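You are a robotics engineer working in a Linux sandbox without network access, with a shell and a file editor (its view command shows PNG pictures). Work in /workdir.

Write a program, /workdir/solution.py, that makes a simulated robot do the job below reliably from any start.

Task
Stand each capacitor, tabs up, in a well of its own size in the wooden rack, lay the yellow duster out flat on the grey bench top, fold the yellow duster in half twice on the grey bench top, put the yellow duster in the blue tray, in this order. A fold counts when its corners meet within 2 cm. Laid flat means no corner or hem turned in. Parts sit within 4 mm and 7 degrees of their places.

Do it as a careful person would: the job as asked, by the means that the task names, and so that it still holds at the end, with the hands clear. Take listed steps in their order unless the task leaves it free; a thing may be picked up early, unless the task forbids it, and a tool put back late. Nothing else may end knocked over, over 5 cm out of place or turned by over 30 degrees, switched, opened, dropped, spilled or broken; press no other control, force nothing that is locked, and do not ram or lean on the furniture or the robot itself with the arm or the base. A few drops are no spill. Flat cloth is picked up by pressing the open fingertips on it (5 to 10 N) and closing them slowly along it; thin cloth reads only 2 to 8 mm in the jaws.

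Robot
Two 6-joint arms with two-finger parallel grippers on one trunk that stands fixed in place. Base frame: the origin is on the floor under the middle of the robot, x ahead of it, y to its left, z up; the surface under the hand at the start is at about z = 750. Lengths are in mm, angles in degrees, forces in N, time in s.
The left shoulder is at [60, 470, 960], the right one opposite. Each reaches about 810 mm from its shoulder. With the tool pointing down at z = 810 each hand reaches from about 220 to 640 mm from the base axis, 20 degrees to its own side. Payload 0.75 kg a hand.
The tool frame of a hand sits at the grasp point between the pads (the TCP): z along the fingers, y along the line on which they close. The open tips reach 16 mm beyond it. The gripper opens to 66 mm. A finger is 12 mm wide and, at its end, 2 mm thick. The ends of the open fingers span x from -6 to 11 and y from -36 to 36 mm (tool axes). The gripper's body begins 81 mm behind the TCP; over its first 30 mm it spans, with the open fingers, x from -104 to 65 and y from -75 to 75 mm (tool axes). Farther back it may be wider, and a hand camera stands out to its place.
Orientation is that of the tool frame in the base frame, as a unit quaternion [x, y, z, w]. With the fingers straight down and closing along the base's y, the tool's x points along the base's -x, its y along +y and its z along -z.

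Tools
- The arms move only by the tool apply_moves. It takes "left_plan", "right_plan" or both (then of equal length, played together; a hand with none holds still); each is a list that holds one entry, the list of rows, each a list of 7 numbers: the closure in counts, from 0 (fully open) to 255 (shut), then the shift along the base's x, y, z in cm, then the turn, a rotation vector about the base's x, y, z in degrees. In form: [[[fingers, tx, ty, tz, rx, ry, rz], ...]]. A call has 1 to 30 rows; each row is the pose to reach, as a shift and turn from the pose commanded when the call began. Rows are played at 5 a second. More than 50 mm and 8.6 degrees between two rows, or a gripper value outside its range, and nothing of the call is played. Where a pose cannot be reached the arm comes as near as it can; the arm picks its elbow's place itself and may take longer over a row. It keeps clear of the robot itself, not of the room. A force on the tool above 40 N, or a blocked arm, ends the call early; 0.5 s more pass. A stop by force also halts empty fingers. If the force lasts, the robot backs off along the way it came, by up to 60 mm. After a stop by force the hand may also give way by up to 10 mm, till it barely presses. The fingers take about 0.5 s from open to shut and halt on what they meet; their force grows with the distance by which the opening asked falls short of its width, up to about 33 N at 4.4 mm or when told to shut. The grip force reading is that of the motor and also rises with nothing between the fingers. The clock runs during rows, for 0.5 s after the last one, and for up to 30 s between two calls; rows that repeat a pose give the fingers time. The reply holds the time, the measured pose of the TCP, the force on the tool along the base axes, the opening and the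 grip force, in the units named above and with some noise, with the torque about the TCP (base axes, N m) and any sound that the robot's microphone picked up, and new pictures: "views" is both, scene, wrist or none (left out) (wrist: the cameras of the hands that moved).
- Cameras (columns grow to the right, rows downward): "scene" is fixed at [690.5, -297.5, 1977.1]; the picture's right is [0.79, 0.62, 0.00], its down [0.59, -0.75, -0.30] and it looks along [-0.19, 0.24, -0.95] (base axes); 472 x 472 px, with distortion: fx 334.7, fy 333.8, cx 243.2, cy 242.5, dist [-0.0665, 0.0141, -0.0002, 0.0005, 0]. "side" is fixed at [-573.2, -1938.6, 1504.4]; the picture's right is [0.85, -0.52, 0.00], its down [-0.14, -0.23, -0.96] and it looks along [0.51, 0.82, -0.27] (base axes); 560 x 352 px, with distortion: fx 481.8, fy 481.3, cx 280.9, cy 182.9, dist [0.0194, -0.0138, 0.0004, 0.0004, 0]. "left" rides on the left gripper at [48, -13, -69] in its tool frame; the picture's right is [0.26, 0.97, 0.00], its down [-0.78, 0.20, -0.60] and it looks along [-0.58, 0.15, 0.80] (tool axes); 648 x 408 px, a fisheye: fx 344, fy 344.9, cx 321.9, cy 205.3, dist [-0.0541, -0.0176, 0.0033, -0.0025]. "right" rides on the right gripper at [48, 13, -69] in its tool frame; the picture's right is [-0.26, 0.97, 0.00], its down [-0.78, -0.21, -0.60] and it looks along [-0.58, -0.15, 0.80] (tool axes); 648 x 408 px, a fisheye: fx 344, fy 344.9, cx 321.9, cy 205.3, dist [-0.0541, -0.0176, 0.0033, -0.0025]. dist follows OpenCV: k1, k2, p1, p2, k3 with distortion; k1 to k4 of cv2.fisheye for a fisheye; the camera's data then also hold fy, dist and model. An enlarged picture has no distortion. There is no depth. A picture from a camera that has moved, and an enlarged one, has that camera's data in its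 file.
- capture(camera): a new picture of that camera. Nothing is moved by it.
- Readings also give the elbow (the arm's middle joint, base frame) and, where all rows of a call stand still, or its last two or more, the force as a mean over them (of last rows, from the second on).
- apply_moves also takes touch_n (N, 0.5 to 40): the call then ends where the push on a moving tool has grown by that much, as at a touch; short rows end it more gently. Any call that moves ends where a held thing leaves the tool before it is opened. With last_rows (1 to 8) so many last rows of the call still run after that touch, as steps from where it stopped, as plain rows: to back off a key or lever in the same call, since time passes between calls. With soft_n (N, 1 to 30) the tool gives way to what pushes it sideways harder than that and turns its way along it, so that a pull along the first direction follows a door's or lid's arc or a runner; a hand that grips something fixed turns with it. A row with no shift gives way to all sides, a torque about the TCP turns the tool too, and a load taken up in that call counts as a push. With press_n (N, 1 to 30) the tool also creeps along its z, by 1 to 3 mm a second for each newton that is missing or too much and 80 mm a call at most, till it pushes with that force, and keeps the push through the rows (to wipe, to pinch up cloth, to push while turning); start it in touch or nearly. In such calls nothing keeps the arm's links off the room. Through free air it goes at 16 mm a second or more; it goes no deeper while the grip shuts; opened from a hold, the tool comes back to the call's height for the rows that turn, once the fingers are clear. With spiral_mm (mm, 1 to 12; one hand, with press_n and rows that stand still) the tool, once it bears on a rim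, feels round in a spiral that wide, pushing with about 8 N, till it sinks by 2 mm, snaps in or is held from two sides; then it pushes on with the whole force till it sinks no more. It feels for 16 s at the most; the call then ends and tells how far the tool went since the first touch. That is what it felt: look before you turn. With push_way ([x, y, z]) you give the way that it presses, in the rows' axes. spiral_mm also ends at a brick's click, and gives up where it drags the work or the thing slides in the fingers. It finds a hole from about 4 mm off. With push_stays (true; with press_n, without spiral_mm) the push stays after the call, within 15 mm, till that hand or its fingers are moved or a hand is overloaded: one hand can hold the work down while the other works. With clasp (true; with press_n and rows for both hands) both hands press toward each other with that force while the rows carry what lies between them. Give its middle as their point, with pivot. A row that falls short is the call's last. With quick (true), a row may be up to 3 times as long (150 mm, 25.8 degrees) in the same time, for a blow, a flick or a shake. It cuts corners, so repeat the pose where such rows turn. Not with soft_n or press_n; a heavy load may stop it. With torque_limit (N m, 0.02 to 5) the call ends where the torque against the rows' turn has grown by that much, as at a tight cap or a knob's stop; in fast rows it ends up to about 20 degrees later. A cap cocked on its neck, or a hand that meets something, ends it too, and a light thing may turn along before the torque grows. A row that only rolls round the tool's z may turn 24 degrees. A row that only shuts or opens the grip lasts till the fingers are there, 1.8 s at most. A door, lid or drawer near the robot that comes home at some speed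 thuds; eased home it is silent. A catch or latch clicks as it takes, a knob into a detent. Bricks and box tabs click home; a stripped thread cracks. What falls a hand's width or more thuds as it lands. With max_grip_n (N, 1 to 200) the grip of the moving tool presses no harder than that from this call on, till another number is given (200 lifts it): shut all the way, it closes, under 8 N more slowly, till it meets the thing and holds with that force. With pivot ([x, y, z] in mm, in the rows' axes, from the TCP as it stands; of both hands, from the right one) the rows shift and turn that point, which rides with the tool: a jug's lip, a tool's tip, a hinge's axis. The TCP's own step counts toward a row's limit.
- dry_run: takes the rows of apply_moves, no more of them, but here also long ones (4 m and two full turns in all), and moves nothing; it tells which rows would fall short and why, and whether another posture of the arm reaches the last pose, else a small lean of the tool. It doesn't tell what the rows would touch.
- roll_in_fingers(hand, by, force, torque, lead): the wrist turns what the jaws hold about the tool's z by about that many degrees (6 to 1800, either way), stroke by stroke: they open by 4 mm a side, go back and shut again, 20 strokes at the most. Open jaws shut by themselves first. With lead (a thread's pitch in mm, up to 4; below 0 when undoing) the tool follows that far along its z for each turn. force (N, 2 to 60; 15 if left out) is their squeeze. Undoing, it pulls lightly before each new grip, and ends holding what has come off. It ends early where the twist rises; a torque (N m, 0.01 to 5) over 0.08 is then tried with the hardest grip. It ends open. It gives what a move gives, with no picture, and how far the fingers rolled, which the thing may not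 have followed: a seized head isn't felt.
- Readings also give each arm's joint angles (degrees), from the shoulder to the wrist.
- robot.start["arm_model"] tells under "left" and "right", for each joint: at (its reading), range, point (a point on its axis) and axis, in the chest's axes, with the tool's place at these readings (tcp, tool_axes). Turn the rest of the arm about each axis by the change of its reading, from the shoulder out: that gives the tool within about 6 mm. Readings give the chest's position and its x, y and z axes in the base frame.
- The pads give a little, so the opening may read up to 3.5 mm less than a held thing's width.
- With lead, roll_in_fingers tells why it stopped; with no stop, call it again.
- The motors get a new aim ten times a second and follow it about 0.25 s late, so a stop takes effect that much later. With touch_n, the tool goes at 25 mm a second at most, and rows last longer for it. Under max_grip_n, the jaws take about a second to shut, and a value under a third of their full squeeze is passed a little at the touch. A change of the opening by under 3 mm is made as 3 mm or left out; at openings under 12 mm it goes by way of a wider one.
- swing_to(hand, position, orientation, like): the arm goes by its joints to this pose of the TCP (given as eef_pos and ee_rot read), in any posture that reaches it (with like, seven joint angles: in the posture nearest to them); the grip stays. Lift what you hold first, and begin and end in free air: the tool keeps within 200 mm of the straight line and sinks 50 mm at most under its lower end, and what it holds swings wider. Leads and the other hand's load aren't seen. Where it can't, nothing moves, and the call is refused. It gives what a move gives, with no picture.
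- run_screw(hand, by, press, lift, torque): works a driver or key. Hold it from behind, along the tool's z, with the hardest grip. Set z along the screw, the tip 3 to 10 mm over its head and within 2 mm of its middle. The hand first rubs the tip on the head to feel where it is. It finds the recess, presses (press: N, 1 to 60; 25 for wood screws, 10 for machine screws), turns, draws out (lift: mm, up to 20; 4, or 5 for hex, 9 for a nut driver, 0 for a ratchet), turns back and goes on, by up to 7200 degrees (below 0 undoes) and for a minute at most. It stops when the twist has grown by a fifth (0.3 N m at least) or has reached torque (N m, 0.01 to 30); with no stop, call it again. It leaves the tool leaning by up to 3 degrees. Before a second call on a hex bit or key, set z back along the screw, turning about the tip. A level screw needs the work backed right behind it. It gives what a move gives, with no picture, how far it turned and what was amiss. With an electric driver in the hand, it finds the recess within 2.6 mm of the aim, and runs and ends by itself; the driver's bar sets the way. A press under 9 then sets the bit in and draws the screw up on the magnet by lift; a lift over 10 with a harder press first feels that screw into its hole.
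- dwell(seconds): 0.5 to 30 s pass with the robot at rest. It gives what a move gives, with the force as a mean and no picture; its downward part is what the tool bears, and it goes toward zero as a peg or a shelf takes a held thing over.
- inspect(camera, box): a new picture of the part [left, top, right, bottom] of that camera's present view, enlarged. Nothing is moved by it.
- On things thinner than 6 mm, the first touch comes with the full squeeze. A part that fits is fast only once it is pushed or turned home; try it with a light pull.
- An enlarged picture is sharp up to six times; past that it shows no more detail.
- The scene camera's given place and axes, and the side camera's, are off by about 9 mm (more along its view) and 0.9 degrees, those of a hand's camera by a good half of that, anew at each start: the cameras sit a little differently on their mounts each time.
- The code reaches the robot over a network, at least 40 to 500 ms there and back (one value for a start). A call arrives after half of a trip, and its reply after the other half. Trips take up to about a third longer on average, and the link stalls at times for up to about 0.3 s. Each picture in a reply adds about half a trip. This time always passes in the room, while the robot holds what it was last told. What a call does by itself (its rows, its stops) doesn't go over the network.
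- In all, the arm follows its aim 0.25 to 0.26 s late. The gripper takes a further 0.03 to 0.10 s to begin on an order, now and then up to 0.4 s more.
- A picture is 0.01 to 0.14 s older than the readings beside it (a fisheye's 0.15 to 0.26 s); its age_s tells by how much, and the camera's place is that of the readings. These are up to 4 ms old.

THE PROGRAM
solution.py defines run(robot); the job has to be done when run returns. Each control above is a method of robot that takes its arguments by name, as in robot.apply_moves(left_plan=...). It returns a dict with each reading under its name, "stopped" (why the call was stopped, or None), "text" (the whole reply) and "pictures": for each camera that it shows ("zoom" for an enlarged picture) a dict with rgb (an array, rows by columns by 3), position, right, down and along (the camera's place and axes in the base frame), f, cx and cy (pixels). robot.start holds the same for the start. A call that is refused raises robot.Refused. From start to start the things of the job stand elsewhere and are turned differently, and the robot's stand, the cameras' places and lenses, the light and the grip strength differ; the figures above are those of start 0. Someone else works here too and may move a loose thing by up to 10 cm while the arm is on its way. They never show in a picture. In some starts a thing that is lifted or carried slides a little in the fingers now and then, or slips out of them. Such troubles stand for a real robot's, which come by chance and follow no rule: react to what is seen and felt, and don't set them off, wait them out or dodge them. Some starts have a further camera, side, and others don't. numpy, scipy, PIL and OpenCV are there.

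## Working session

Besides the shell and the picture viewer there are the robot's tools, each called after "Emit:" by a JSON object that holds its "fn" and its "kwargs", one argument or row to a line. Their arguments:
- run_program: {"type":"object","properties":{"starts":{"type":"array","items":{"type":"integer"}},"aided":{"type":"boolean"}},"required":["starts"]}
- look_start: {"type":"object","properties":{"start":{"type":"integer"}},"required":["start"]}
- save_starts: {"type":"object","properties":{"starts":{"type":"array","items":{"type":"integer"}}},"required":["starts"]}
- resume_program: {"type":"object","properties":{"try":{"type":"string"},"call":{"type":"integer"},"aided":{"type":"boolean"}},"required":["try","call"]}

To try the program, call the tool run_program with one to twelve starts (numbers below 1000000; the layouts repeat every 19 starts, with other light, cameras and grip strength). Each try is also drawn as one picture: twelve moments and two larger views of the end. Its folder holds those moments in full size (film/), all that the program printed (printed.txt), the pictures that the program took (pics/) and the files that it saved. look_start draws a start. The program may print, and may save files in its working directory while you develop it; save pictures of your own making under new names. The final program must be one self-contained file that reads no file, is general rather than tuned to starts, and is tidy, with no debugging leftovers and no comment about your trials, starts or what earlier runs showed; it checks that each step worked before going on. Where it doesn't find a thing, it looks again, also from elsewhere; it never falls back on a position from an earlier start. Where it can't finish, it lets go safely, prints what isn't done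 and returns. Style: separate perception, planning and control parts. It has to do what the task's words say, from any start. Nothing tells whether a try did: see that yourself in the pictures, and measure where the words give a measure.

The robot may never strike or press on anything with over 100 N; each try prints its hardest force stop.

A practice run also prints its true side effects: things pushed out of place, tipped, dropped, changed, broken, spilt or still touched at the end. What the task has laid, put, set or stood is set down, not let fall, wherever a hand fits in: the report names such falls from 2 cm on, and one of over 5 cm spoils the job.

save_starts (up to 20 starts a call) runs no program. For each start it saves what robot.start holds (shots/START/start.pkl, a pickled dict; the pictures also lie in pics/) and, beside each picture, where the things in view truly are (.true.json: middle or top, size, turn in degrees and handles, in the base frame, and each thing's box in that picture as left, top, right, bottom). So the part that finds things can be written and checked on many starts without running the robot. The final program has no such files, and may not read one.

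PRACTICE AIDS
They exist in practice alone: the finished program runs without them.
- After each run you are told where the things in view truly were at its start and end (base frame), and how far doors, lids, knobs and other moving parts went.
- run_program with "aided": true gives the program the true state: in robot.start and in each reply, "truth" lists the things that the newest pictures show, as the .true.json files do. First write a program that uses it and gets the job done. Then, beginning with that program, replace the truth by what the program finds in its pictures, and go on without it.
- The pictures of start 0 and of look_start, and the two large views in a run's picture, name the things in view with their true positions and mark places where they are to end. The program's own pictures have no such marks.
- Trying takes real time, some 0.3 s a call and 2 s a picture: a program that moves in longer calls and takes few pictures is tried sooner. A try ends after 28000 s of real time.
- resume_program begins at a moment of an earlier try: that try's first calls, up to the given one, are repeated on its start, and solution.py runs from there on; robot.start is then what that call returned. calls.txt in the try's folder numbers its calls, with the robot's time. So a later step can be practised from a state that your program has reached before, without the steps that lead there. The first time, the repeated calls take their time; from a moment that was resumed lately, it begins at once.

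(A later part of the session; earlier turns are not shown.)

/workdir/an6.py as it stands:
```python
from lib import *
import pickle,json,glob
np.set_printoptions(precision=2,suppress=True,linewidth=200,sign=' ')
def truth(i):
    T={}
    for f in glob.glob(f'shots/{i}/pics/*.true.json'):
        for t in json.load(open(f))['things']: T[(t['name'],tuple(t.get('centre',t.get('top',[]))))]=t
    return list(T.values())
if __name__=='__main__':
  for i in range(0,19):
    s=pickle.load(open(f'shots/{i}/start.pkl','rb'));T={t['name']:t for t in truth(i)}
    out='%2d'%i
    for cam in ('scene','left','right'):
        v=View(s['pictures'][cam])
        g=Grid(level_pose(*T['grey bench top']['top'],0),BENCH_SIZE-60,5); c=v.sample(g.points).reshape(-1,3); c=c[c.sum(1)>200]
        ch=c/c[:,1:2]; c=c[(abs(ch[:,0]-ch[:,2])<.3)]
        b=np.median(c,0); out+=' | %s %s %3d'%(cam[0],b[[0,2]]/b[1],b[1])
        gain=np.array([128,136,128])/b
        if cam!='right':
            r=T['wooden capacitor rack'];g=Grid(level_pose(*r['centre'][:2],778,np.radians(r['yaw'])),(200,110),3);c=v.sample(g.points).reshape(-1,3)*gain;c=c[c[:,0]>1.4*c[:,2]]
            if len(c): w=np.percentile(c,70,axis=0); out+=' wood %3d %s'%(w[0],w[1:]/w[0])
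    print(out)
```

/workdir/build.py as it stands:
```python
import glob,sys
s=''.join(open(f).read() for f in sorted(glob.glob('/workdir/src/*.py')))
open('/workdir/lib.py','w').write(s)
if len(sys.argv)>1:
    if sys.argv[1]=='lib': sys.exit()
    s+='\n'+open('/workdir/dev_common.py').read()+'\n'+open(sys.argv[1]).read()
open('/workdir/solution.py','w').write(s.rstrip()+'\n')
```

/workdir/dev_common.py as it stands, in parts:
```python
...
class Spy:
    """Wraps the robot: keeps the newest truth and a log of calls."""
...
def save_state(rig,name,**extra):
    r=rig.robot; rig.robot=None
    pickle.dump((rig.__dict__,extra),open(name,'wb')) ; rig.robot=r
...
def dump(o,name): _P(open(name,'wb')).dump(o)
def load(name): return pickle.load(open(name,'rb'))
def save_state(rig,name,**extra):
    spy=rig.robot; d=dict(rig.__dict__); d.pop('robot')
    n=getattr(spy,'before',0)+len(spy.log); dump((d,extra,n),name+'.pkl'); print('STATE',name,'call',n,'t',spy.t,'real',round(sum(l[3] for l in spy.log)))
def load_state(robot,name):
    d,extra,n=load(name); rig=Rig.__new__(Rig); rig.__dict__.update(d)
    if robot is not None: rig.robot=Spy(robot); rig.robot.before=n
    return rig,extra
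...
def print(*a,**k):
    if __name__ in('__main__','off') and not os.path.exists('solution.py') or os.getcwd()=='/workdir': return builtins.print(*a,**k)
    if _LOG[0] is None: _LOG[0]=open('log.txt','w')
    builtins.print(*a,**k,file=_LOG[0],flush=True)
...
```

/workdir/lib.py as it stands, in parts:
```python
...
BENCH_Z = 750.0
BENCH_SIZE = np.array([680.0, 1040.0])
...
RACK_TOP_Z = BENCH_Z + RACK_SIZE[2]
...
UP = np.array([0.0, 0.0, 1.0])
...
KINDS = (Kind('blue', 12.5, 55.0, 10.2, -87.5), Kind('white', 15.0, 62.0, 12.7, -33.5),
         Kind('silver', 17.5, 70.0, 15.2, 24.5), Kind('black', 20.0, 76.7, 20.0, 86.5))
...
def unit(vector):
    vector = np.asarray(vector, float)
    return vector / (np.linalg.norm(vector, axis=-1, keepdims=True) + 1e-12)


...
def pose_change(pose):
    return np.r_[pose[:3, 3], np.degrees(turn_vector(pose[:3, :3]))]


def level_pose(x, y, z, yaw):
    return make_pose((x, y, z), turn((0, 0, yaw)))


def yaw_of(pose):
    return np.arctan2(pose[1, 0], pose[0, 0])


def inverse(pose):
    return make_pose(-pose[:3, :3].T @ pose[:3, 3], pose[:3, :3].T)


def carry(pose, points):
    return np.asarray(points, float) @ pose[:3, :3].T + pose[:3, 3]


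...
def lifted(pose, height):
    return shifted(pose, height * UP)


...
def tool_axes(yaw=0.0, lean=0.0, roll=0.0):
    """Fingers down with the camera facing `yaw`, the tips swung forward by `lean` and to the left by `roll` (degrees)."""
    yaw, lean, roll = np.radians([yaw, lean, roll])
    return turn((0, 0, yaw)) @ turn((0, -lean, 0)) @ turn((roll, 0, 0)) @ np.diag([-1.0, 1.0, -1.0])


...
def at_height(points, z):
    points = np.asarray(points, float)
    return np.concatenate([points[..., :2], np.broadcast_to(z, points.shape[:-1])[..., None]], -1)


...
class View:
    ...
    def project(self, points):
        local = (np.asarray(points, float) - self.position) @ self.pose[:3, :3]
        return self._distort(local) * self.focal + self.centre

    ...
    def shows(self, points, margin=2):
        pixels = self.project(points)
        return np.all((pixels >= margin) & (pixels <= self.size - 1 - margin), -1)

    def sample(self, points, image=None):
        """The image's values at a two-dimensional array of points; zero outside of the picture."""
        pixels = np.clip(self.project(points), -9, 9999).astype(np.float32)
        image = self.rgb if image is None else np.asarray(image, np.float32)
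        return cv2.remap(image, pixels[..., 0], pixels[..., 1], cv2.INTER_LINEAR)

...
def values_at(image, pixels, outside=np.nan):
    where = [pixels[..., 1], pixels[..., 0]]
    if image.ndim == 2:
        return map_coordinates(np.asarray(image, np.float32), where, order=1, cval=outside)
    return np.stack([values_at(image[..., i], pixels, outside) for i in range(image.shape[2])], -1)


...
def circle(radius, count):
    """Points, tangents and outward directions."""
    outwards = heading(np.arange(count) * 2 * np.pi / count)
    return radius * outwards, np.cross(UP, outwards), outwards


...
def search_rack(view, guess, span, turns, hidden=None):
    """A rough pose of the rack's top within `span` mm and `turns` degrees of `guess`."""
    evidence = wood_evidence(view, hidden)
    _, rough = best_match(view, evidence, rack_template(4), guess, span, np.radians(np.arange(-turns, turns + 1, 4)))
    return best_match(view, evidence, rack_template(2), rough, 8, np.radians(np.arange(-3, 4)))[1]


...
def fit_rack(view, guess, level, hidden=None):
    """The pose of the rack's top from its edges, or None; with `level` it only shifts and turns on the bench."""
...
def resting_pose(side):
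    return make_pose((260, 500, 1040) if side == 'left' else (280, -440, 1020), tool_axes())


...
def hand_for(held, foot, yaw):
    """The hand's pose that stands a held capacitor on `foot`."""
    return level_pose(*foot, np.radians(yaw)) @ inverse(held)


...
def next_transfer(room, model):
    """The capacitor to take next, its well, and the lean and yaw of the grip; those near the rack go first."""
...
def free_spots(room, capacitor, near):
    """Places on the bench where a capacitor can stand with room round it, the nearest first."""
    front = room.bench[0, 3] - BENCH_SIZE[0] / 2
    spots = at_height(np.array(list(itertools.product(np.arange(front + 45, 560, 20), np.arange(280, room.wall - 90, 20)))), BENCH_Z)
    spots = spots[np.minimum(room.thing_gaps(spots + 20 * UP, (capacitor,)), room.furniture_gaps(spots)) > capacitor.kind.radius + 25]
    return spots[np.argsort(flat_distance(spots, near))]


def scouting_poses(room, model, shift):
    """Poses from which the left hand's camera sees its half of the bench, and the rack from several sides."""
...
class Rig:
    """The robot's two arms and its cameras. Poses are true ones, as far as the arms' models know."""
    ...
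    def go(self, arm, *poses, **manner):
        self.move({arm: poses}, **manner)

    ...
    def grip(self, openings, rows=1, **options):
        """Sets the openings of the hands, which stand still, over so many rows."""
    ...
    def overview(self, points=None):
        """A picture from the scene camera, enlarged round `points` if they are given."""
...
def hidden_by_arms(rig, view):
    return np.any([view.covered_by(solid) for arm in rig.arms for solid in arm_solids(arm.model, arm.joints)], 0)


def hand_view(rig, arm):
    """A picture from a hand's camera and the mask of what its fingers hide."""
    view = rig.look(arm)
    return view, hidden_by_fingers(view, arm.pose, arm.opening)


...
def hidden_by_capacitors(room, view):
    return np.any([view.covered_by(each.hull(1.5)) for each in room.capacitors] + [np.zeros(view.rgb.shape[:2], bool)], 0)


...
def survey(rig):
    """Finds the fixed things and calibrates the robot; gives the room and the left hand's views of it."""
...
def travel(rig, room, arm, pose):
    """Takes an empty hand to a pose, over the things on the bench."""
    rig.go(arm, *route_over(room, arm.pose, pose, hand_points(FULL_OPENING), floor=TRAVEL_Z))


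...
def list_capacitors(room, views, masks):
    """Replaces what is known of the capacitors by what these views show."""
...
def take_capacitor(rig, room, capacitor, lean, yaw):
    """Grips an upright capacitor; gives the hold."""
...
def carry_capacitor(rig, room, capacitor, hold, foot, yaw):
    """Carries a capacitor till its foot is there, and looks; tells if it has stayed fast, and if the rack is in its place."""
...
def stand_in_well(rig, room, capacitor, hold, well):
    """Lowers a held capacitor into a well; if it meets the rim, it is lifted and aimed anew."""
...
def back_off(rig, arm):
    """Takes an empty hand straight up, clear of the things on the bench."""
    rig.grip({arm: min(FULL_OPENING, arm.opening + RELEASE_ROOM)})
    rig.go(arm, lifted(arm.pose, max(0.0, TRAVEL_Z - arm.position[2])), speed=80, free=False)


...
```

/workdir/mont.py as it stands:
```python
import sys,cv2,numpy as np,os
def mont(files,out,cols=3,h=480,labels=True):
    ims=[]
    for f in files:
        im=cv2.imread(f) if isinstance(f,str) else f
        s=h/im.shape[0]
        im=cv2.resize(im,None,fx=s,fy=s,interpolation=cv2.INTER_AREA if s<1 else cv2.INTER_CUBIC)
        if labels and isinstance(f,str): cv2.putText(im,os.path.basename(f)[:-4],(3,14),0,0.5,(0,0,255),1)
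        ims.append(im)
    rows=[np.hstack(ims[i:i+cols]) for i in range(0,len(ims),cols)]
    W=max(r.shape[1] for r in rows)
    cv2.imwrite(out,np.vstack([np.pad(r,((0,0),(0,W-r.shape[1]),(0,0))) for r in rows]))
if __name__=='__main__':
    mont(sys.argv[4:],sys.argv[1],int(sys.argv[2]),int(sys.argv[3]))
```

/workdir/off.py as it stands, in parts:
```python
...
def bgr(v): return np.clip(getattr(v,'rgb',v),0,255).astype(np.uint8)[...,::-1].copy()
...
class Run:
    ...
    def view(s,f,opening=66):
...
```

View /workdir/v/a.png

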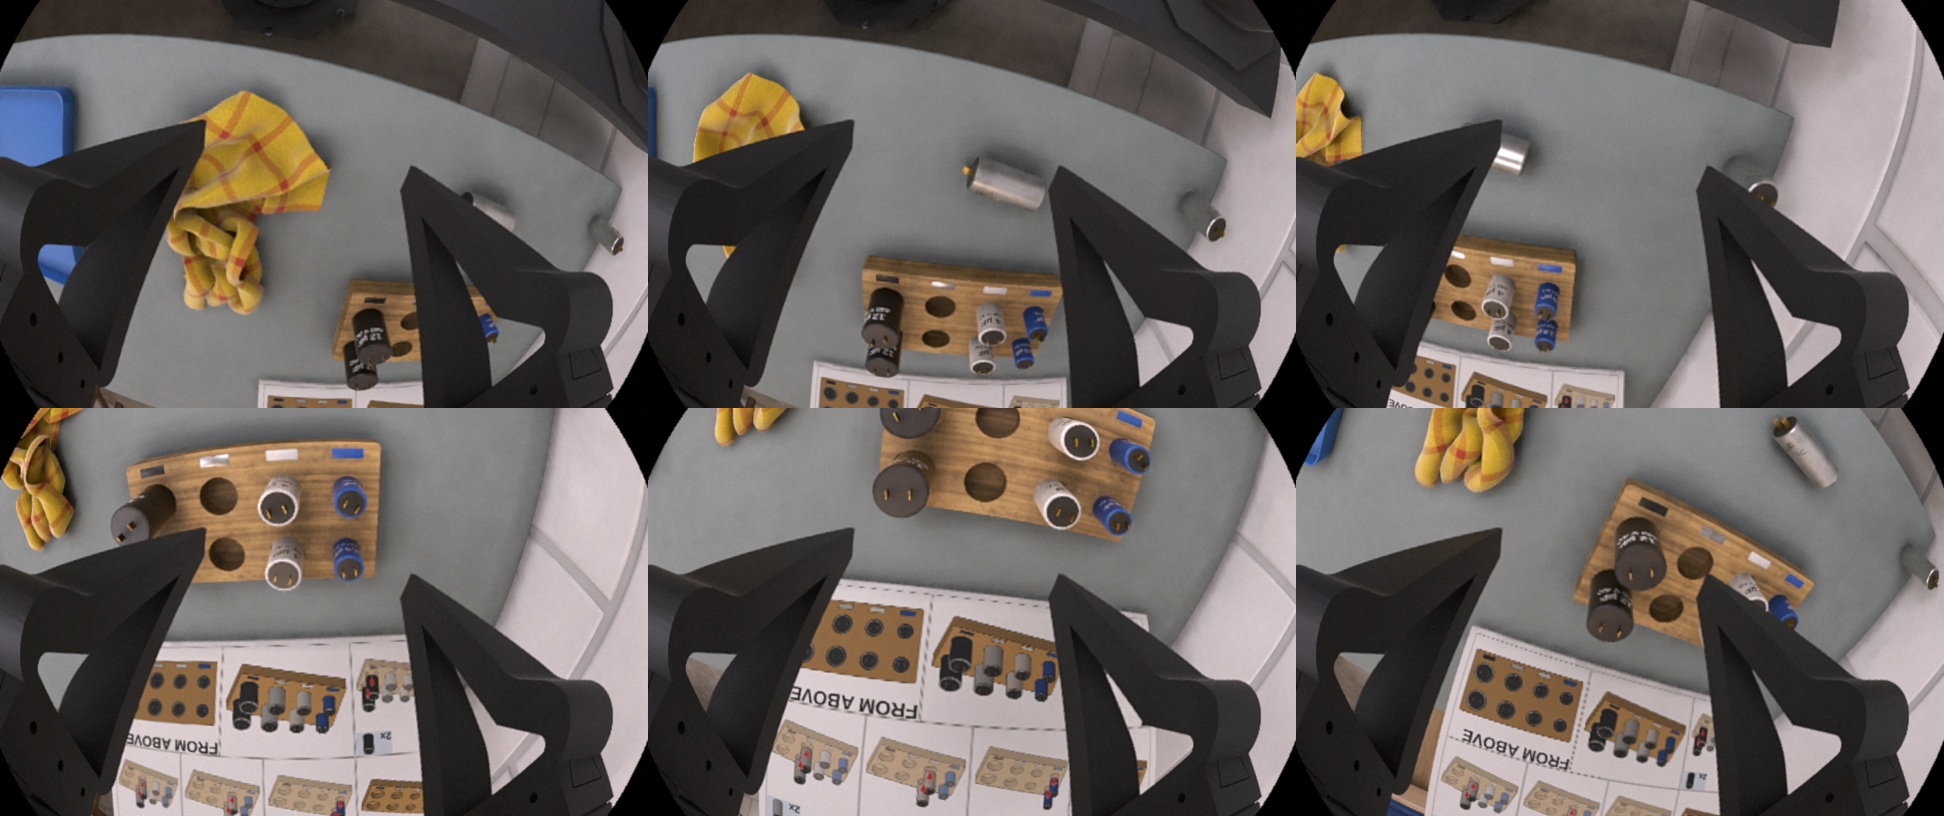

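View /workdir/v/b.png

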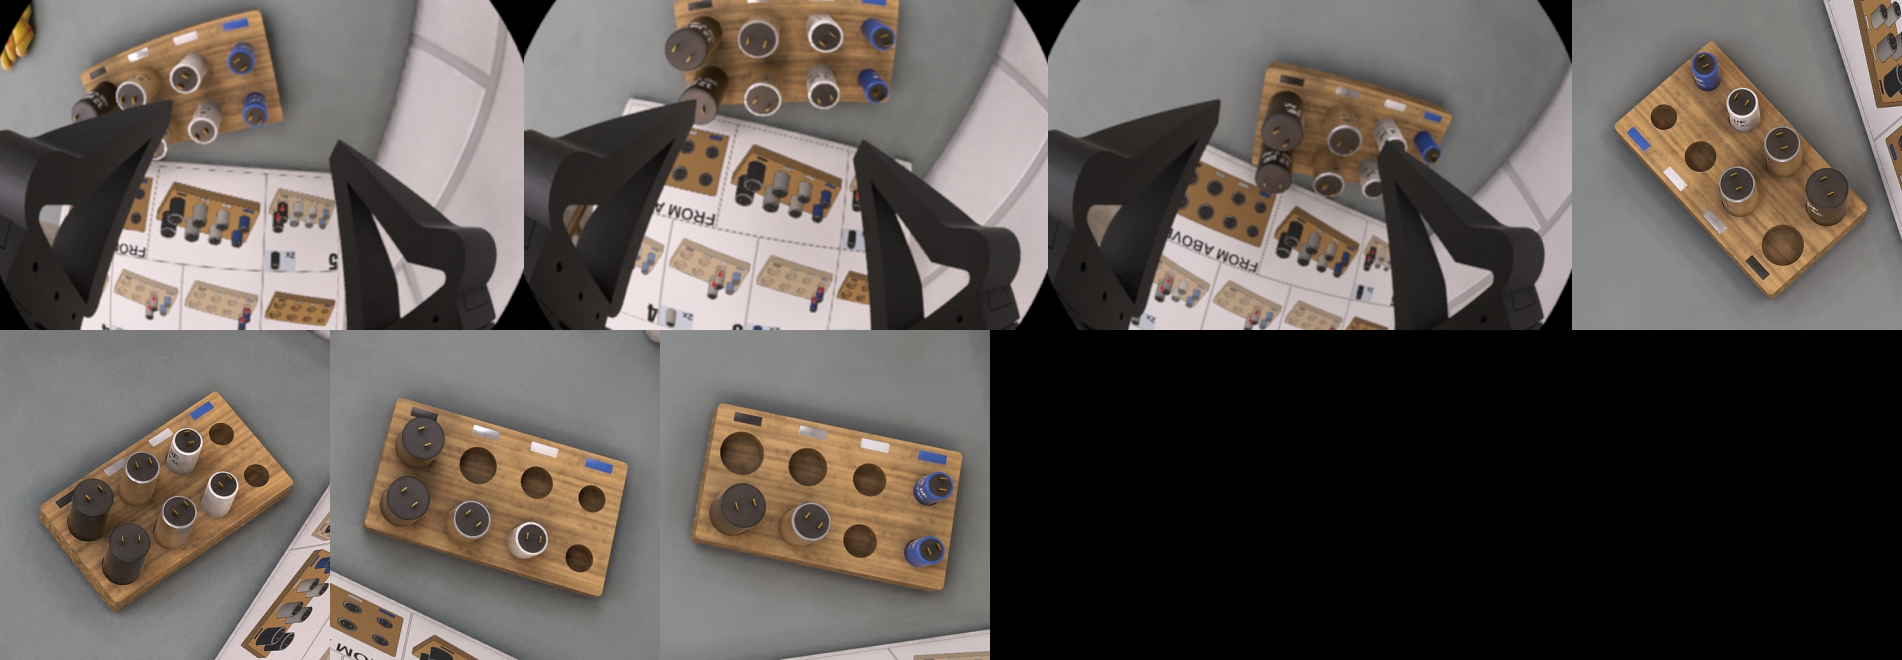

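```bash
cd /workdir
cat > an24.py <<'E'
from off import *
for r,c in (('012_start9',150),('012_start7',164),('012_start16',133),('012_start4',142)):
    R=Run(r); v=R.view(c); room=R.room
    rough=search_rack(v,room.rack,12,4)
    for hid in (None,hidden_by_capacitors(room,v)):
      for lv in (True,False):
        s=fit_rack(v,rough,lv,hid); print(r,lv,s and (s.support,round(s.share,2),np.linalg.eigvalsh(s.information)[0].round(2),pose_change(inverse(room.rack)@s.pose)))
E
python3 an24.py
cat > dev_d1.py <<'E'
def tiles(rig,room):
    front=room.bench[0,3]-BENCH_SIZE[0]/2; out=[]
    for x in (front+110,front+350):
        for y in (room.wall-150,room.wall-390):
            c=level_pose(x,y,BENCH_Z+40,0); v=rig.overview(carry(c,circle(185,16)[0])); out.append((v,hidden_by_arms(rig,v)))
    return out
def hands(rig,room):
    arm=rig.left; arm.closure=0.; out=[]
    for pose in scouting_poses(room,arm.model,np.zeros(3)):
        travel(rig,room,arm,pose); out.append(hand_view(rig,arm))
    rig.go(arm,resting_pose('left')); return out
def small(L):
    for v,h in L: v.rgb=v.rgb.astype(np.float16)
    return L
def run(robot):
    global SPY
    SPY=Spy(robot); rig=Rig(SPY); arm=rig.left
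    room,views=survey(rig); save_state(rig,'surveyed',room=room,views=views)
    h=hands(rig,room); t=tiles(rig,room); rig.overview(); tr=SPY.all
    list_capacitors(room,*zip(*h)); D=[(small(t),small(h),tr)]
    rng=np.random.default_rng(int(room.rack[0,3]))
    for k in range(5):
        try:
            tf=next_transfer(room,arm.model); cap=tf[0]
            hold=take_capacitor(rig,room,cap,*tf[2:])
            if k<1: stand_in_well(rig,room,cap,hold,tf[1]); continue
            spot=free_spots(room,cap,cap.foot)[0]+50*UP if k>1 else room.rack[:3,3]+(-30,0,50)
            yaw=rng.uniform(-60,60)
            carry_capacitor(rig,room,cap,hold,spot+40*UP,yaw)
            p=hand_for(hold.pose,spot,yaw); p[:3,:3]=tool_axes(yaw,rng.choice([-15,35]),rng.uniform(-20,20)); rig.go(arm,p)
            rig.grip({arm:66}); rig.go(arm,lifted(arm.pose,40)); room.capacitors.remove(cap)
        except Trouble as e: print(e); back_off(rig,arm)
    h=hands(rig,room); t=tiles(rig,room); rig.overview(); D.append((small(t),small(h),SPY.all))
    dump(D,'data.pkl'); save_state(rig,'dropped',room=room)
E
python3 build.py dev_d1.py
```

```text
012_start9 True (407, np.float64(0.73), np.float64(111.23), array([-1.45,  0.34,  0.  ,  0.  ,  0.  , -0.21]))
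012_start9 False (341, np.float64(0.7), np.float64(0.22), array([-1.46,  0.37, -0.06, -0.34, -0.01, -0.19]))
012_start9 True (274, np.float64(0.89), np.float64(54.39), array([-1.4 ,  0.29,  0.  ,  0.  ,  0.  , -0.27]))
012_start9 False (212, np.float64(0.87), np.float64(0.1), array([-1.43,  0.35, -0.13, -0.39,  0.02, -0.22]))
012_start7 True (345, np.float64(0.62), np.float64(77.25), array([-1.5 , -0.01,  0.  ,  0.  ,  0.  , -0.08]))
012_start7 False (287, np.float64(0.59), np.float64(0.09), array([-1.11,  0.31,  0.81, -0.06, -0.02, -0.05]))
012_start7 True (233, np.float64(0.79), np.float64(41.22), array([-1.46, -0.18,  0.  ,  0.  ,  0.  , -0.18]))
012_start7 False (181, np.float64(0.78), np.float64(0.01), array([ 3.17,  3.97, 10.33, -1.14, -0.92,  0.38]))
012_start16 True (379, np.float64(0.68), np.float64(117.97), array([-1.7 ,  0.34,  0.  ,  0.  ,  0.  ,  0.01]))
012_start16 False (318, np.float64(0.65), np.float64(0.18), array([-1.68,  0.36, -0.1 , -0.18,  0.17, -0.01]))
012_start16 True (350, np.float64(0.91), np.float64(79.09), array([-1.71,  0.33,  0.  ,  0.  ,  0.  ,  0.  ]))
012_start16 False (281, np.float64(0.88), np.float64(0.13), array([-1.73,  0.4 , -0.01, -0.23, -0.06,  0.05]))
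012_start4 True (385, np.float64(0.69), np.float64(140.02), array([-1.6 , -0.11,  0.  ,  0.  ,  0.  , -0.07]))
012_start4 False (320, np.float64(0.65), np.float64(0.16), array([-1.58, -0.01,  0.19, -0.34, -0.21, -0.03]))
012_start4 True (214, np.float64(0.8), np.float64(44.93), array([-1.54, -0.15,  0.  ,  0.  ,  0.  , -0.12]))
012_start4 False (172, np.float64(0.86), np.float64(0.03), array([-0.02,  1.57,  6.83, -1.35, -1.51,  0.28]))
```

Emit:
{"fn": "run_program", "kwargs": {
  "starts": [2,6,11,15],
  "aided": true
}}

```text
start 2: the program ran to its end; ended at 313 s after 174 calls; force stops 0; side effects: none; picture: runs/013_start2/film.png
truly, at the start (base frame, mm): wooden capacitor rack middle [529.0, 416.0, 764.0], turned -71.0 degrees; blue capacitor middle [303.0, 346.0, 782.0], turned -97.0 degrees; blue capacitor middle [398.0, 595.0, 782.0], turned -109.0 degrees; white capacitor middle [394.0, 196.0, 785.0], turned -81.0 degrees; white capacitor middle [272.0, 499.0, 785.0], turned -79.0 degrees; silver capacitor middle [282.0, 592.0, 789.0], turned -65.0 degrees; silver capacitor middle [290.0, 295.0, 789.0], turned -98.0 degrees; black capacitor middle [383.0, 474.0, 793.0], turned -109.0 degrees; black capacitor middle [378.0, 267.0, 793.0], turned -96.0 degrees; yellow duster middle [381.0, 66.0, 768.0], its own corners [[467.0, 90.0, 751.0], [519.0, 37.0, 763.0], [248.0, 75.0, 752.0], [349.0, 164.0, 751.0]], 26% lying open; grey bench top top [550.0, 115.0, 750.0], turned 90.0 degrees; duster tray top [400.0, -250.0, 754.0], turned -90.0 degrees; blue tray middle [400.0, -250.0, 765.0], turned -90.0 degrees
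truly, at the end (base frame, mm): wooden capacitor rack middle [529.0, 415.0, 764.0], turned -71.0 degrees; blue capacitor middle [277.0, 359.0, 762.0], turned -36.0 degrees; blue capacitor middle [398.0, 595.0, 782.0], turned -109.0 degrees; white capacitor middle [386.0, 281.0, 764.0], turned -103.0 degrees; white capacitor middle [272.0, 499.0, 785.0], turned -79.0 degrees; silver capacitor middle [282.0, 592.0, 789.0], turned -65.0 degrees; silver capacitor middle [359.0, 337.0, 768.0], turned 150.0 degrees; black capacitor middle [591.0, 346.0, 801.0], turned -118.0 degrees; black capacitor middle [479.0, 428.0, 821.0], turned -128.0 degrees; yellow duster middle [381.0, 66.0, 768.0], its own corners [[467.0, 90.0, 751.0], [519.0, 37.0, 763.0], [248.0, 75.0, 752.0], [349.0, 164.0, 751.0]], 26% lying open; grey bench top top [550.0, 115.0, 750.0], turned 90.0 degrees; duster tray top [400.0, -250.0, 754.0], turned -90.0 degrees; blue tray middle [400.0, -250.0, 765.0], turned -90.0 degrees; wire brush middle [330.0, -750.0, 770.0], turned 160.0 degrees

start 6: the program ran to its end; ended at 255 s after 151 calls; force stops 0; side effects: none; picture: runs/013_start6/film.png
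truly, at the start (base frame, mm): wooden capacitor rack middle [562.0, 388.0, 764.0], turned -101.0 degrees; blue capacitor middle [438.0, 437.0, 782.0], turned -95.0 degrees; blue capacitor middle [460.0, 569.0, 782.0], turned -116.0 degrees; white capacitor middle [363.0, 331.0, 785.0], turned -93.0 degrees; white capacitor middle [312.0, 474.0, 785.0], turned -76.0 degrees; silver capacitor middle [298.0, 559.0, 789.0], turned -96.0 degrees; silver capacitor middle [374.0, 389.0, 789.0], turned -106.0 degrees; black capacitor middle [385.0, 476.0, 793.0], turned -88.0 degrees; black capacitor middle [350.0, 267.0, 793.0], turned -90.0 degrees; yellow duster middle [431.0, 66.0, 768.0], its own corners [[517.0, 90.0, 751.0], [569.0, 37.0, 763.0], [298.0, 75.0, 752.0], [399.0, 164.0, 751.0]], 26% lying open; grey bench top top [600.0, 115.0, 750.0], turned 90.0 degrees; duster tray top [450.0, -250.0, 754.0], turned -90.0 degrees; blue tray middle [450.0, -250.0, 765.0], turned -90.0 degrees
truly, at the end (base frame, mm): wooden capacitor rack middle [562.0, 388.0, 764.0], turned -101.0 degrees; blue capacitor middle [614.0, 467.0, 790.0], turned -95.0 degrees; blue capacitor middle [460.0, 569.0, 782.0], turned -116.0 degrees; white capacitor middle [296.0, 347.0, 764.0], turned -96.0 degrees; white capacitor middle [312.0, 474.0, 785.0], turned -76.0 degrees; silver capacitor middle [298.0, 559.0, 789.0], turned -96.0 degrees; silver capacitor middle [514.0, 383.0, 795.0], turned -65.0 degrees; black capacitor middle [377.0, 501.0, 769.0], turned -129.0 degrees; black capacitor middle [348.0, 299.0, 793.0], turned -125.0 degrees; yellow duster middle [431.0, 66.0, 768.0], its own corners [[517.0, 90.0, 751.0], [569.0, 37.0, 763.0], [298.0, 75.0, 752.0], [399.0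, 164.0, 751.0]], 26% lying open; grey bench top top [600.0, 115.0, 750.0], turned 90.0 degrees; duster tray top [450.0, -250.0, 754.0], turned -90.0 degrees; blue tray middle [450.0, -250.0, 765.0], turned -90.0 degrees; wire brush middle [380.0, -750.0, 770.0], turned 160.0 degrees; steel motor plate middle [120.0, -750.0, 753.0], turned 90.0 degrees

start 11: the program ran to its end; ended at 213 s after 149 calls; force stops 0; side effects: none; picture: runs/013_start11/film.png
truly, at the start (base frame, mm): wooden capacitor rack middle [512.0, 438.0, 764.0], turned -109.0 degrees; blue capacitor middle [361.0, 271.0, 782.0], turned -94.0 degrees; blue capacitor middle [267.0, 436.0, 782.0], turned -102.0 degrees; white capacitor middle [403.0, 197.0, 785.0], turned -95.0 degrees; white capacitor middle [352.0, 365.0, 785.0], turned -89.0 degrees; silver capacitor middle [277.0, 544.0, 789.0], turned -77.0 degrees; silver capacitor middle [297.0, 347.0, 789.0], turned -95.0 degrees; black capacitor middle [370.0, 455.0, 793.0], turned -102.0 degrees; black capacitor middle [315.0, 209.0, 793.0], turned -92.0 degrees; yellow duster middle [381.0, 66.0, 768.0], its own corners [[467.0, 90.0, 751.0], [519.0, 37.0, 763.0], [248.0, 75.0, 752.0], [349.0, 164.0, 751.0]], 26% lying open; grey bench top top [550.0, 115.0, 750.0], turned 90.0 degrees; duster tray top [400.0, -250.0, 754.0], turned -90.0 degrees; blue tray middle [400.0, -250.0, 765.0], turned -90.0 degrees
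truly, at the end (base frame, mm): wooden capacitor rack middle [512.0, 438.0, 764.0], turned -109.0 degrees; blue capacitor middle [329.0, 267.0, 762.0], turned -48.0 degrees; blue capacitor middle [267.0, 436.0, 782.0], turned -102.0 degrees; white capacitor middle [382.0, 262.0, 764.0], turned -39.0 degrees; white capacitor middle [483.0, 429.0, 792.0], turned -37.0 degrees; silver capacitor middle [277.0, 544.0, 789.0], turned -77.0 degrees; silver capacitor middle [298.0, 323.0, 789.0], turned -55.0 degrees; black capacitor middle [519.0, 345.0, 801.0], turned -113.0 degrees; black capacitor middle [315.0, 208.0, 793.0], turned -91.0 degrees; yellow duster middle [381.0, 66.0, 768.0], its own corners [[467.0, 90.0, 751.0], [519.0, 37.0, 763.0], [248.0, 75.0, 752.0], [349.0, 164.0, 751.0]], 26% lying open; grey bench top top [550.0, 115.0, 750.0], turned 90.0 degrees; duster tray top [400.0, -250.0, 754.0], turned -90.0 degrees; blue tray middle [400.0, -250.0, 765.0], turned -90.0 degrees; wire brush middle [330.0, -750.0, 770.0], turned 160.0 degrees

start 15: the program ran to its end; ended at 232 s after 147 calls; force stops 0; side effects: none; picture: runs/013_start15/film.png
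truly, at the start (base frame, mm): wooden capacitor rack middle [529.0, 408.0, 764.0], turned -92.0 degrees; blue capacitor middle [318.0, 341.0, 782.0], turned -113.0 degrees; blue capacitor middle [539.0, 603.0, 782.0], turned -85.0 degrees; white capacitor middle [414.0, 258.0, 785.0], turned -59.0 degrees; white capacitor middle [310.0, 454.0, 785.0], turned -103.0 degrees; silver capacitor middle [391.0, 600.0, 789.0], turned -82.0 degrees; silver capacitor middle [387.0, 397.0, 789.0], turned -82.0 degrees; black capacitor middle [381.0, 466.0, 793.0], turned -100.0 degrees; black capacitor middle [354.0, 288.0, 793.0], turned -90.0 degrees; yellow duster middle [431.0, 66.0, 768.0], its own corners [[517.0, 90.0, 751.0], [569.0, 37.0, 763.0], [298.0, 75.0, 752.0], [399.0, 164.0, 751.0]], 26% lying open; grey bench top top [600.0, 115.0, 750.0], turned 90.0 degrees; duster tray top [450.0, -250.0, 754.0], turned -90.0 degrees; blue tray middle [450.0, -250.0, 765.0], turned -90.0 degrees; leaflet middle [731.0, 383.0, 883.0], turned -86.0 degrees
truly, at the end (base frame, mm): wooden capacitor rack middle [529.0, 408.0, 764.0], turned -92.0 degrees; blue capacitor middle [319.0, 386.0, 762.0], turned 46.0 degrees; blue capacitor middle [539.0, 603.0, 782.0], turned -85.0 degrees; white capacitor middle [426.0, 258.0, 764.0], turned -9.0 degrees; white capacitor middle [310.0, 454.0, 785.0], turned -103.0 degrees; silver capacitor middle [391.0, 600.0, 789.0], turned -82.0 degrees; silver capacitor middle [565.0, 383.0, 797.0], turned -72.0 degrees; black capacitor middle [475.0, 385.0, 821.0], turned -101.0 degrees; black capacitor middle [306.0, 266.0, 770.0], turned -122.0 degrees; yellow duster middle [431.0, 66.0, 768.0], its own corners [[517.0, 90.0,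 751.0], [569.0, 37.0, 763.0], [298.0, 75.0, 752.0], [399.0, 164.0, 751.0]], 26% lying open; grey bench top top [600.0, 115.0, 750.0], turned 90.0 degrees; duster tray top [450.0, -250.0, 754.0], turned -90.0 degrees; blue tray middle [450.0, -250.0, 765.0], turned -90.0 degrees; wire brush middle [380.0, -750.0, 770.0], turned 160.0 degrees; steel motor plate middle [120.0, -750.0, 753.0], turned 90.0 degrees
```

```bash
cd /workdir && cat > an25.py <<'E'
from off import *
def data(s):
    D=load(f'runs/013_start{s}/data.pkl'); rig,E=load_state(None,f'runs/013_start{s}/dropped.pkl')
    for t,h,tr in D:
        for v,m in t+h: v.rgb=v.rgb.astype(np.float32)
    return D,rig,E['room']
if __name__=='__main__':
    ims=[]
    for s in (2,6,11):
        D,rig,room=data(s); ims+=[bgr(v) for v,m in D[1][0]]
    mont(ims,'v/a.png',4,472)
E
python3 an25.py
```

```text
(no output)
```

View /workdir/v/a.png

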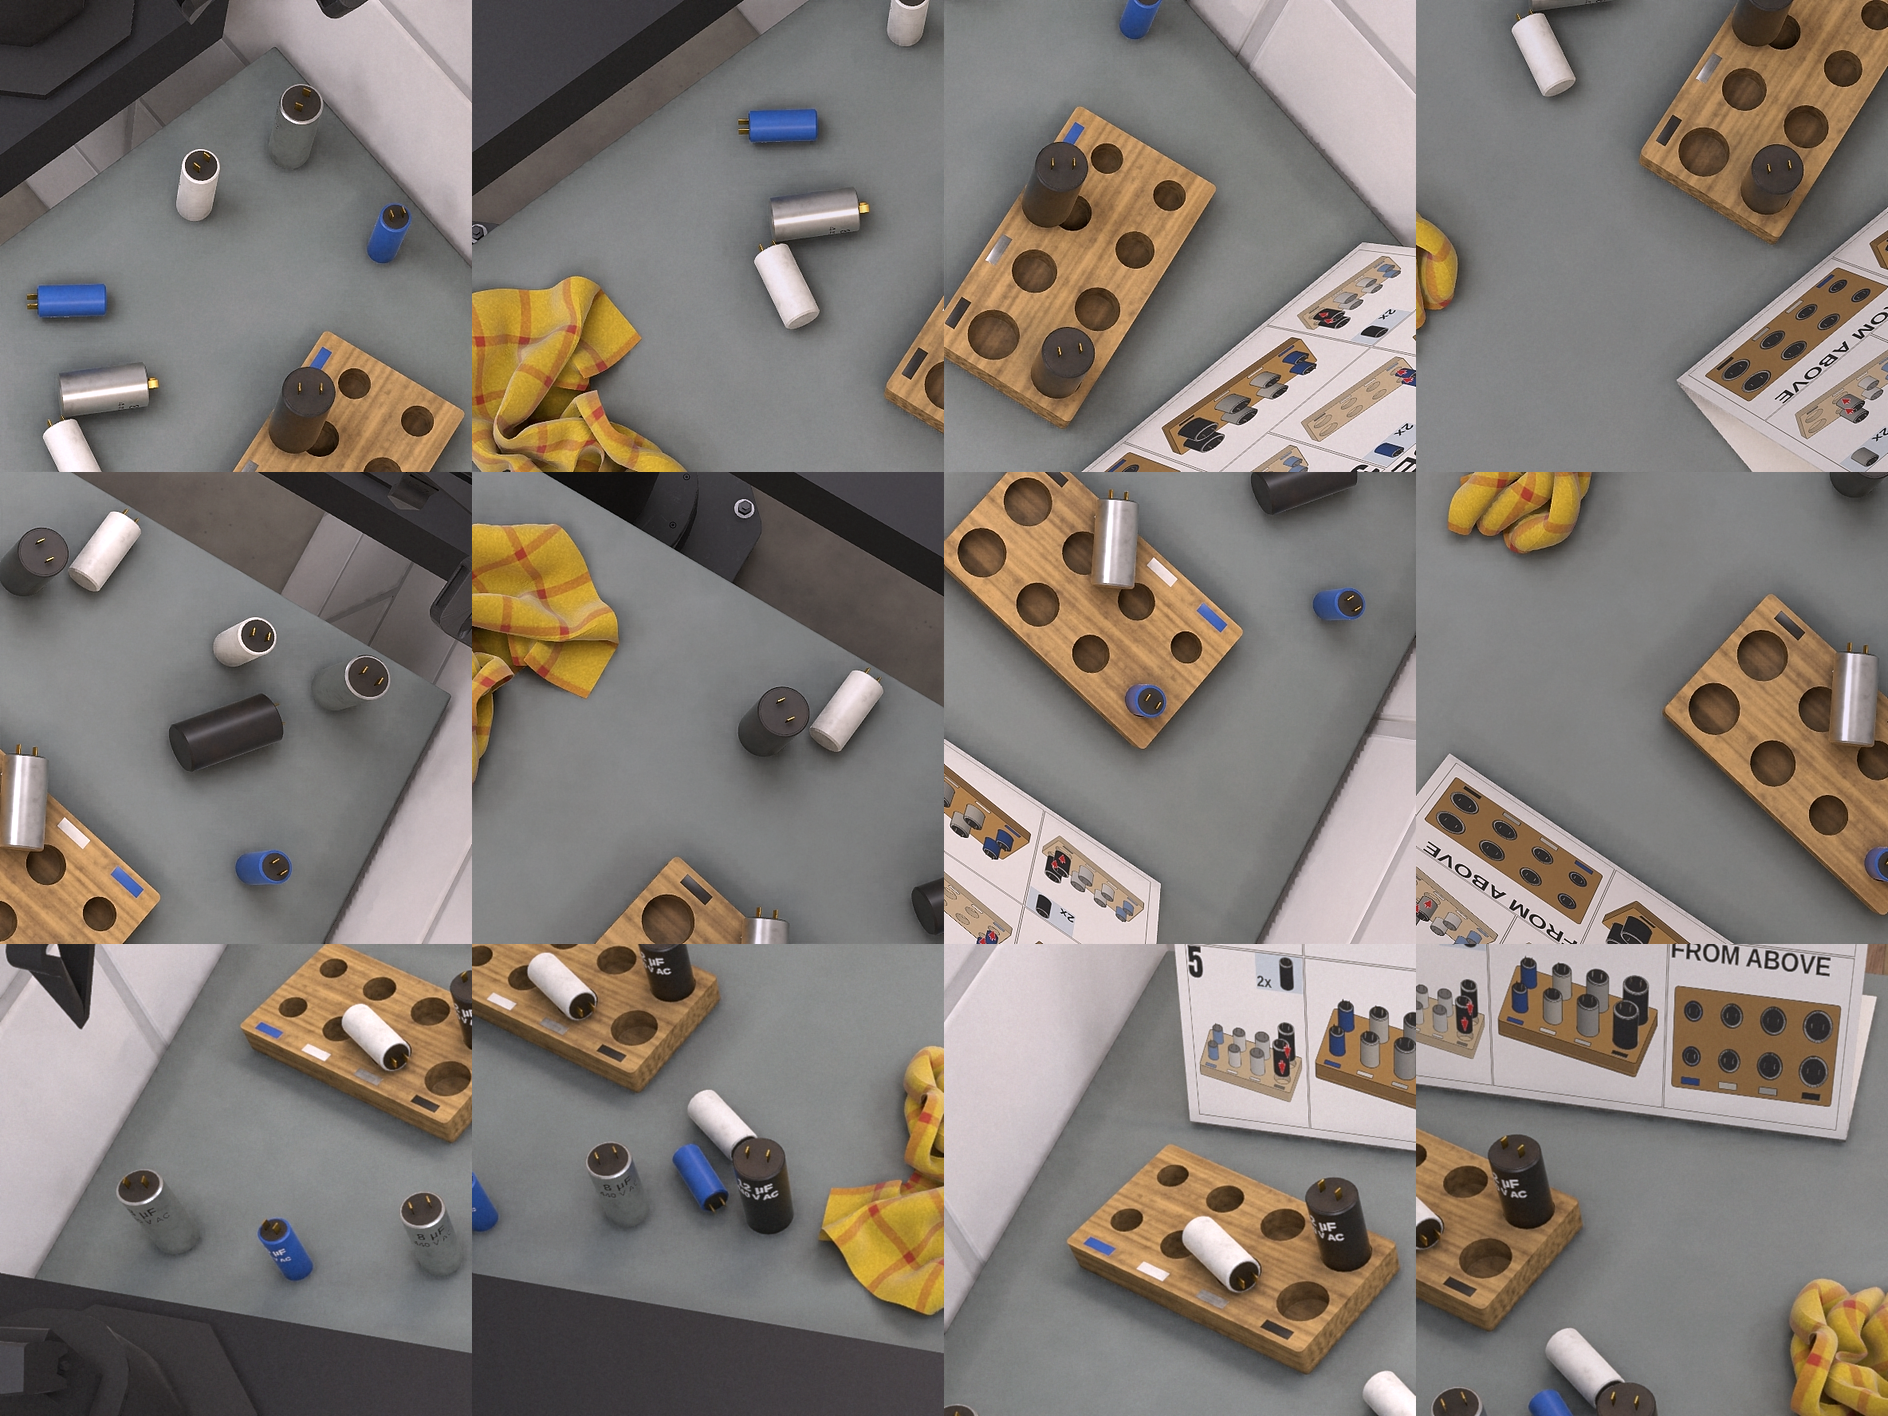

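```bash
cd /workdir && cat > an26.py <<'E'
from an25 import *
import pickle
for i in range(19):
    st=pickle.load(open(f'shots/{i}/start.pkl','rb')); p=st['pictures']['scene']; print(i,p['position'].round(),round(p['f']),'side' in st['pictures'],end=' | ' if i%3<2 else '\n')
print()
K={k.name:k for k in KINDS}
def true_caps(tr,room):
    rk=[t for t in tr if 'rack' in t['name']][0]
    T=room.rack@inverse(level_pose(*rk['centre'][:2],RACK_TOP_Z,yaw_of(room.rack)))
    return [(K[t['name'].split()[0]],carry(T,np.array(t['centre'],float))) for t in tr if 'capacitor' in t['name'] and 'rack' not in t['name']]
if __name__=='__main__':
  for s in (2,6,11,15):
    D,rig,room=data(s); t,h,tr=D[0]
    for nm,L in (('scene',t),('hand',h)):
        out={}
        for k,c in true_caps(tr,room):
            for v,m in L:
                lid=at_height(c,750+k.height)
                if not v.shows(lid,25) or values_at(m,v.project(lid[None]),1)[0]>0: continue
                ang=np.degrees(np.arccos(unit(v.position-lid)[2]))
                col=np.median(v.sample((lid+circle(k.lid*0.6,24)[0])[None])[0],0)
                out.setdefault(int(ang//15)*15,[]).append([col.mean(),col[1]/col[0],col[2]/col[0]])
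        print(s,nm,{a:(np.percentile(x,10,0).round(2).tolist(),np.percentile(x,90,0).round(2).tolist()) for a,x in sorted(out.items()) if a<60})
E
python3 an26.py | sed 's/0000[0-9]*//g; s/9999[0-9]*//g'
```

```text
0 [ 690. -298. 1977.] 335 True | 1 [   55.   176.  1971.] 466 True | 2 [ 746.  -32. 2022.] 387 True
3 [  754.   232.  2037.] 377 True | 4 [  729.    66.  2053.] 423 True | 5 [  831.   214.  2002.] 375 True
6 [  733.   198.  2046.] 375 True | 7 [ 742. -248. 1956.] 376 True | 8 [ 623. -188. 1986.] 357 True
9 [ 575.  -60. 2062.] 428 True | 10 [ -32.  126. 2337.] 569 True | 11 [-137.   12. 1476.] 253 True
12 [ 883.  -72. 1991.] 361 True | 13 [  704.   217.  2042.] 341 True | 14 [  682.    31.  2036.] 398 True
15 [  773.   136.  2040.] 394 True | 16 [  753.   203.  2025.] 374 True | 17 [ 890. -121. 1942.] 374 True
18 [ 820.  -28. 1990.] 374 True | 
2 scene {15: ([58.349998474121094, 0.87, 0.81], [70.6500015258789, 0.91, 0.86]), 30: ([53.4, 0.87, 0.77], [57.91999816894531, 0.91, 0.86])}
2 hand {0: ([63.31, 0.79, 0.72], [63.31, 0.79, 0.72]), 15: ([59.2, 0.87, 0.82], [63.02, 0.91, 0.87]), 30: ([51.27, 0.83, 0.66], [96.08000183105469, 0.88, 0.85]), 45: ([45.220001220703125, 0.85, 0.63], [53.2, 0.93, 0.79])}
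6 scene {15: ([58.13, 0.87, 0.8], [81.27999877929688, 0.91, 0.8])}
6 hand {15: ([58.220001220703125, 0.87, 0.77], [71.86, 0.87, 0.81]), 30: ([47.06, 0.85, 0.74], [86.05000305175781, 0.87, 0.81]), 45: ([47.630001068115234, 0.85, 0.75], [54.029998779296875, 0.87, 0.82])}
11 scene {30: ([54.689998626708984, 0.85, 0.75], [74.16000366210938, 0.87, 0.79]), 45: ([59.7, 0.86, 0.77], [67.45, 0.87, 0.79])}
11 hand {0: ([64.6500015258789, 0.87, 0.81], [64.6500015258789, 0.87, 0.81]), 15: ([54.83000183105469, 0.86, 0.75], [64.33000183105469, 0.87, 0.8]), 30: ([53.52, 0.85, 0.75], [99.94999694824219, 0.87, 0.81]), 45: ([49.47, 0.86, 0.74], [97.55999755859375, 0.91, 0.8])}
15 scene {15: ([57.43, 0.87, 0.81], [70.45, 0.92, 0.92])}
15 hand {15: ([54.56, 0.86, 0.77], [73.73999786376953, 0.87, 0.81]), 30: ([49.34, 0.82, 0.73], [88.68, 0.87, 0.8]), 45: ([47.68, 0.81, 0.72], [52.939998626708984, 0.87, 0.76])}
```

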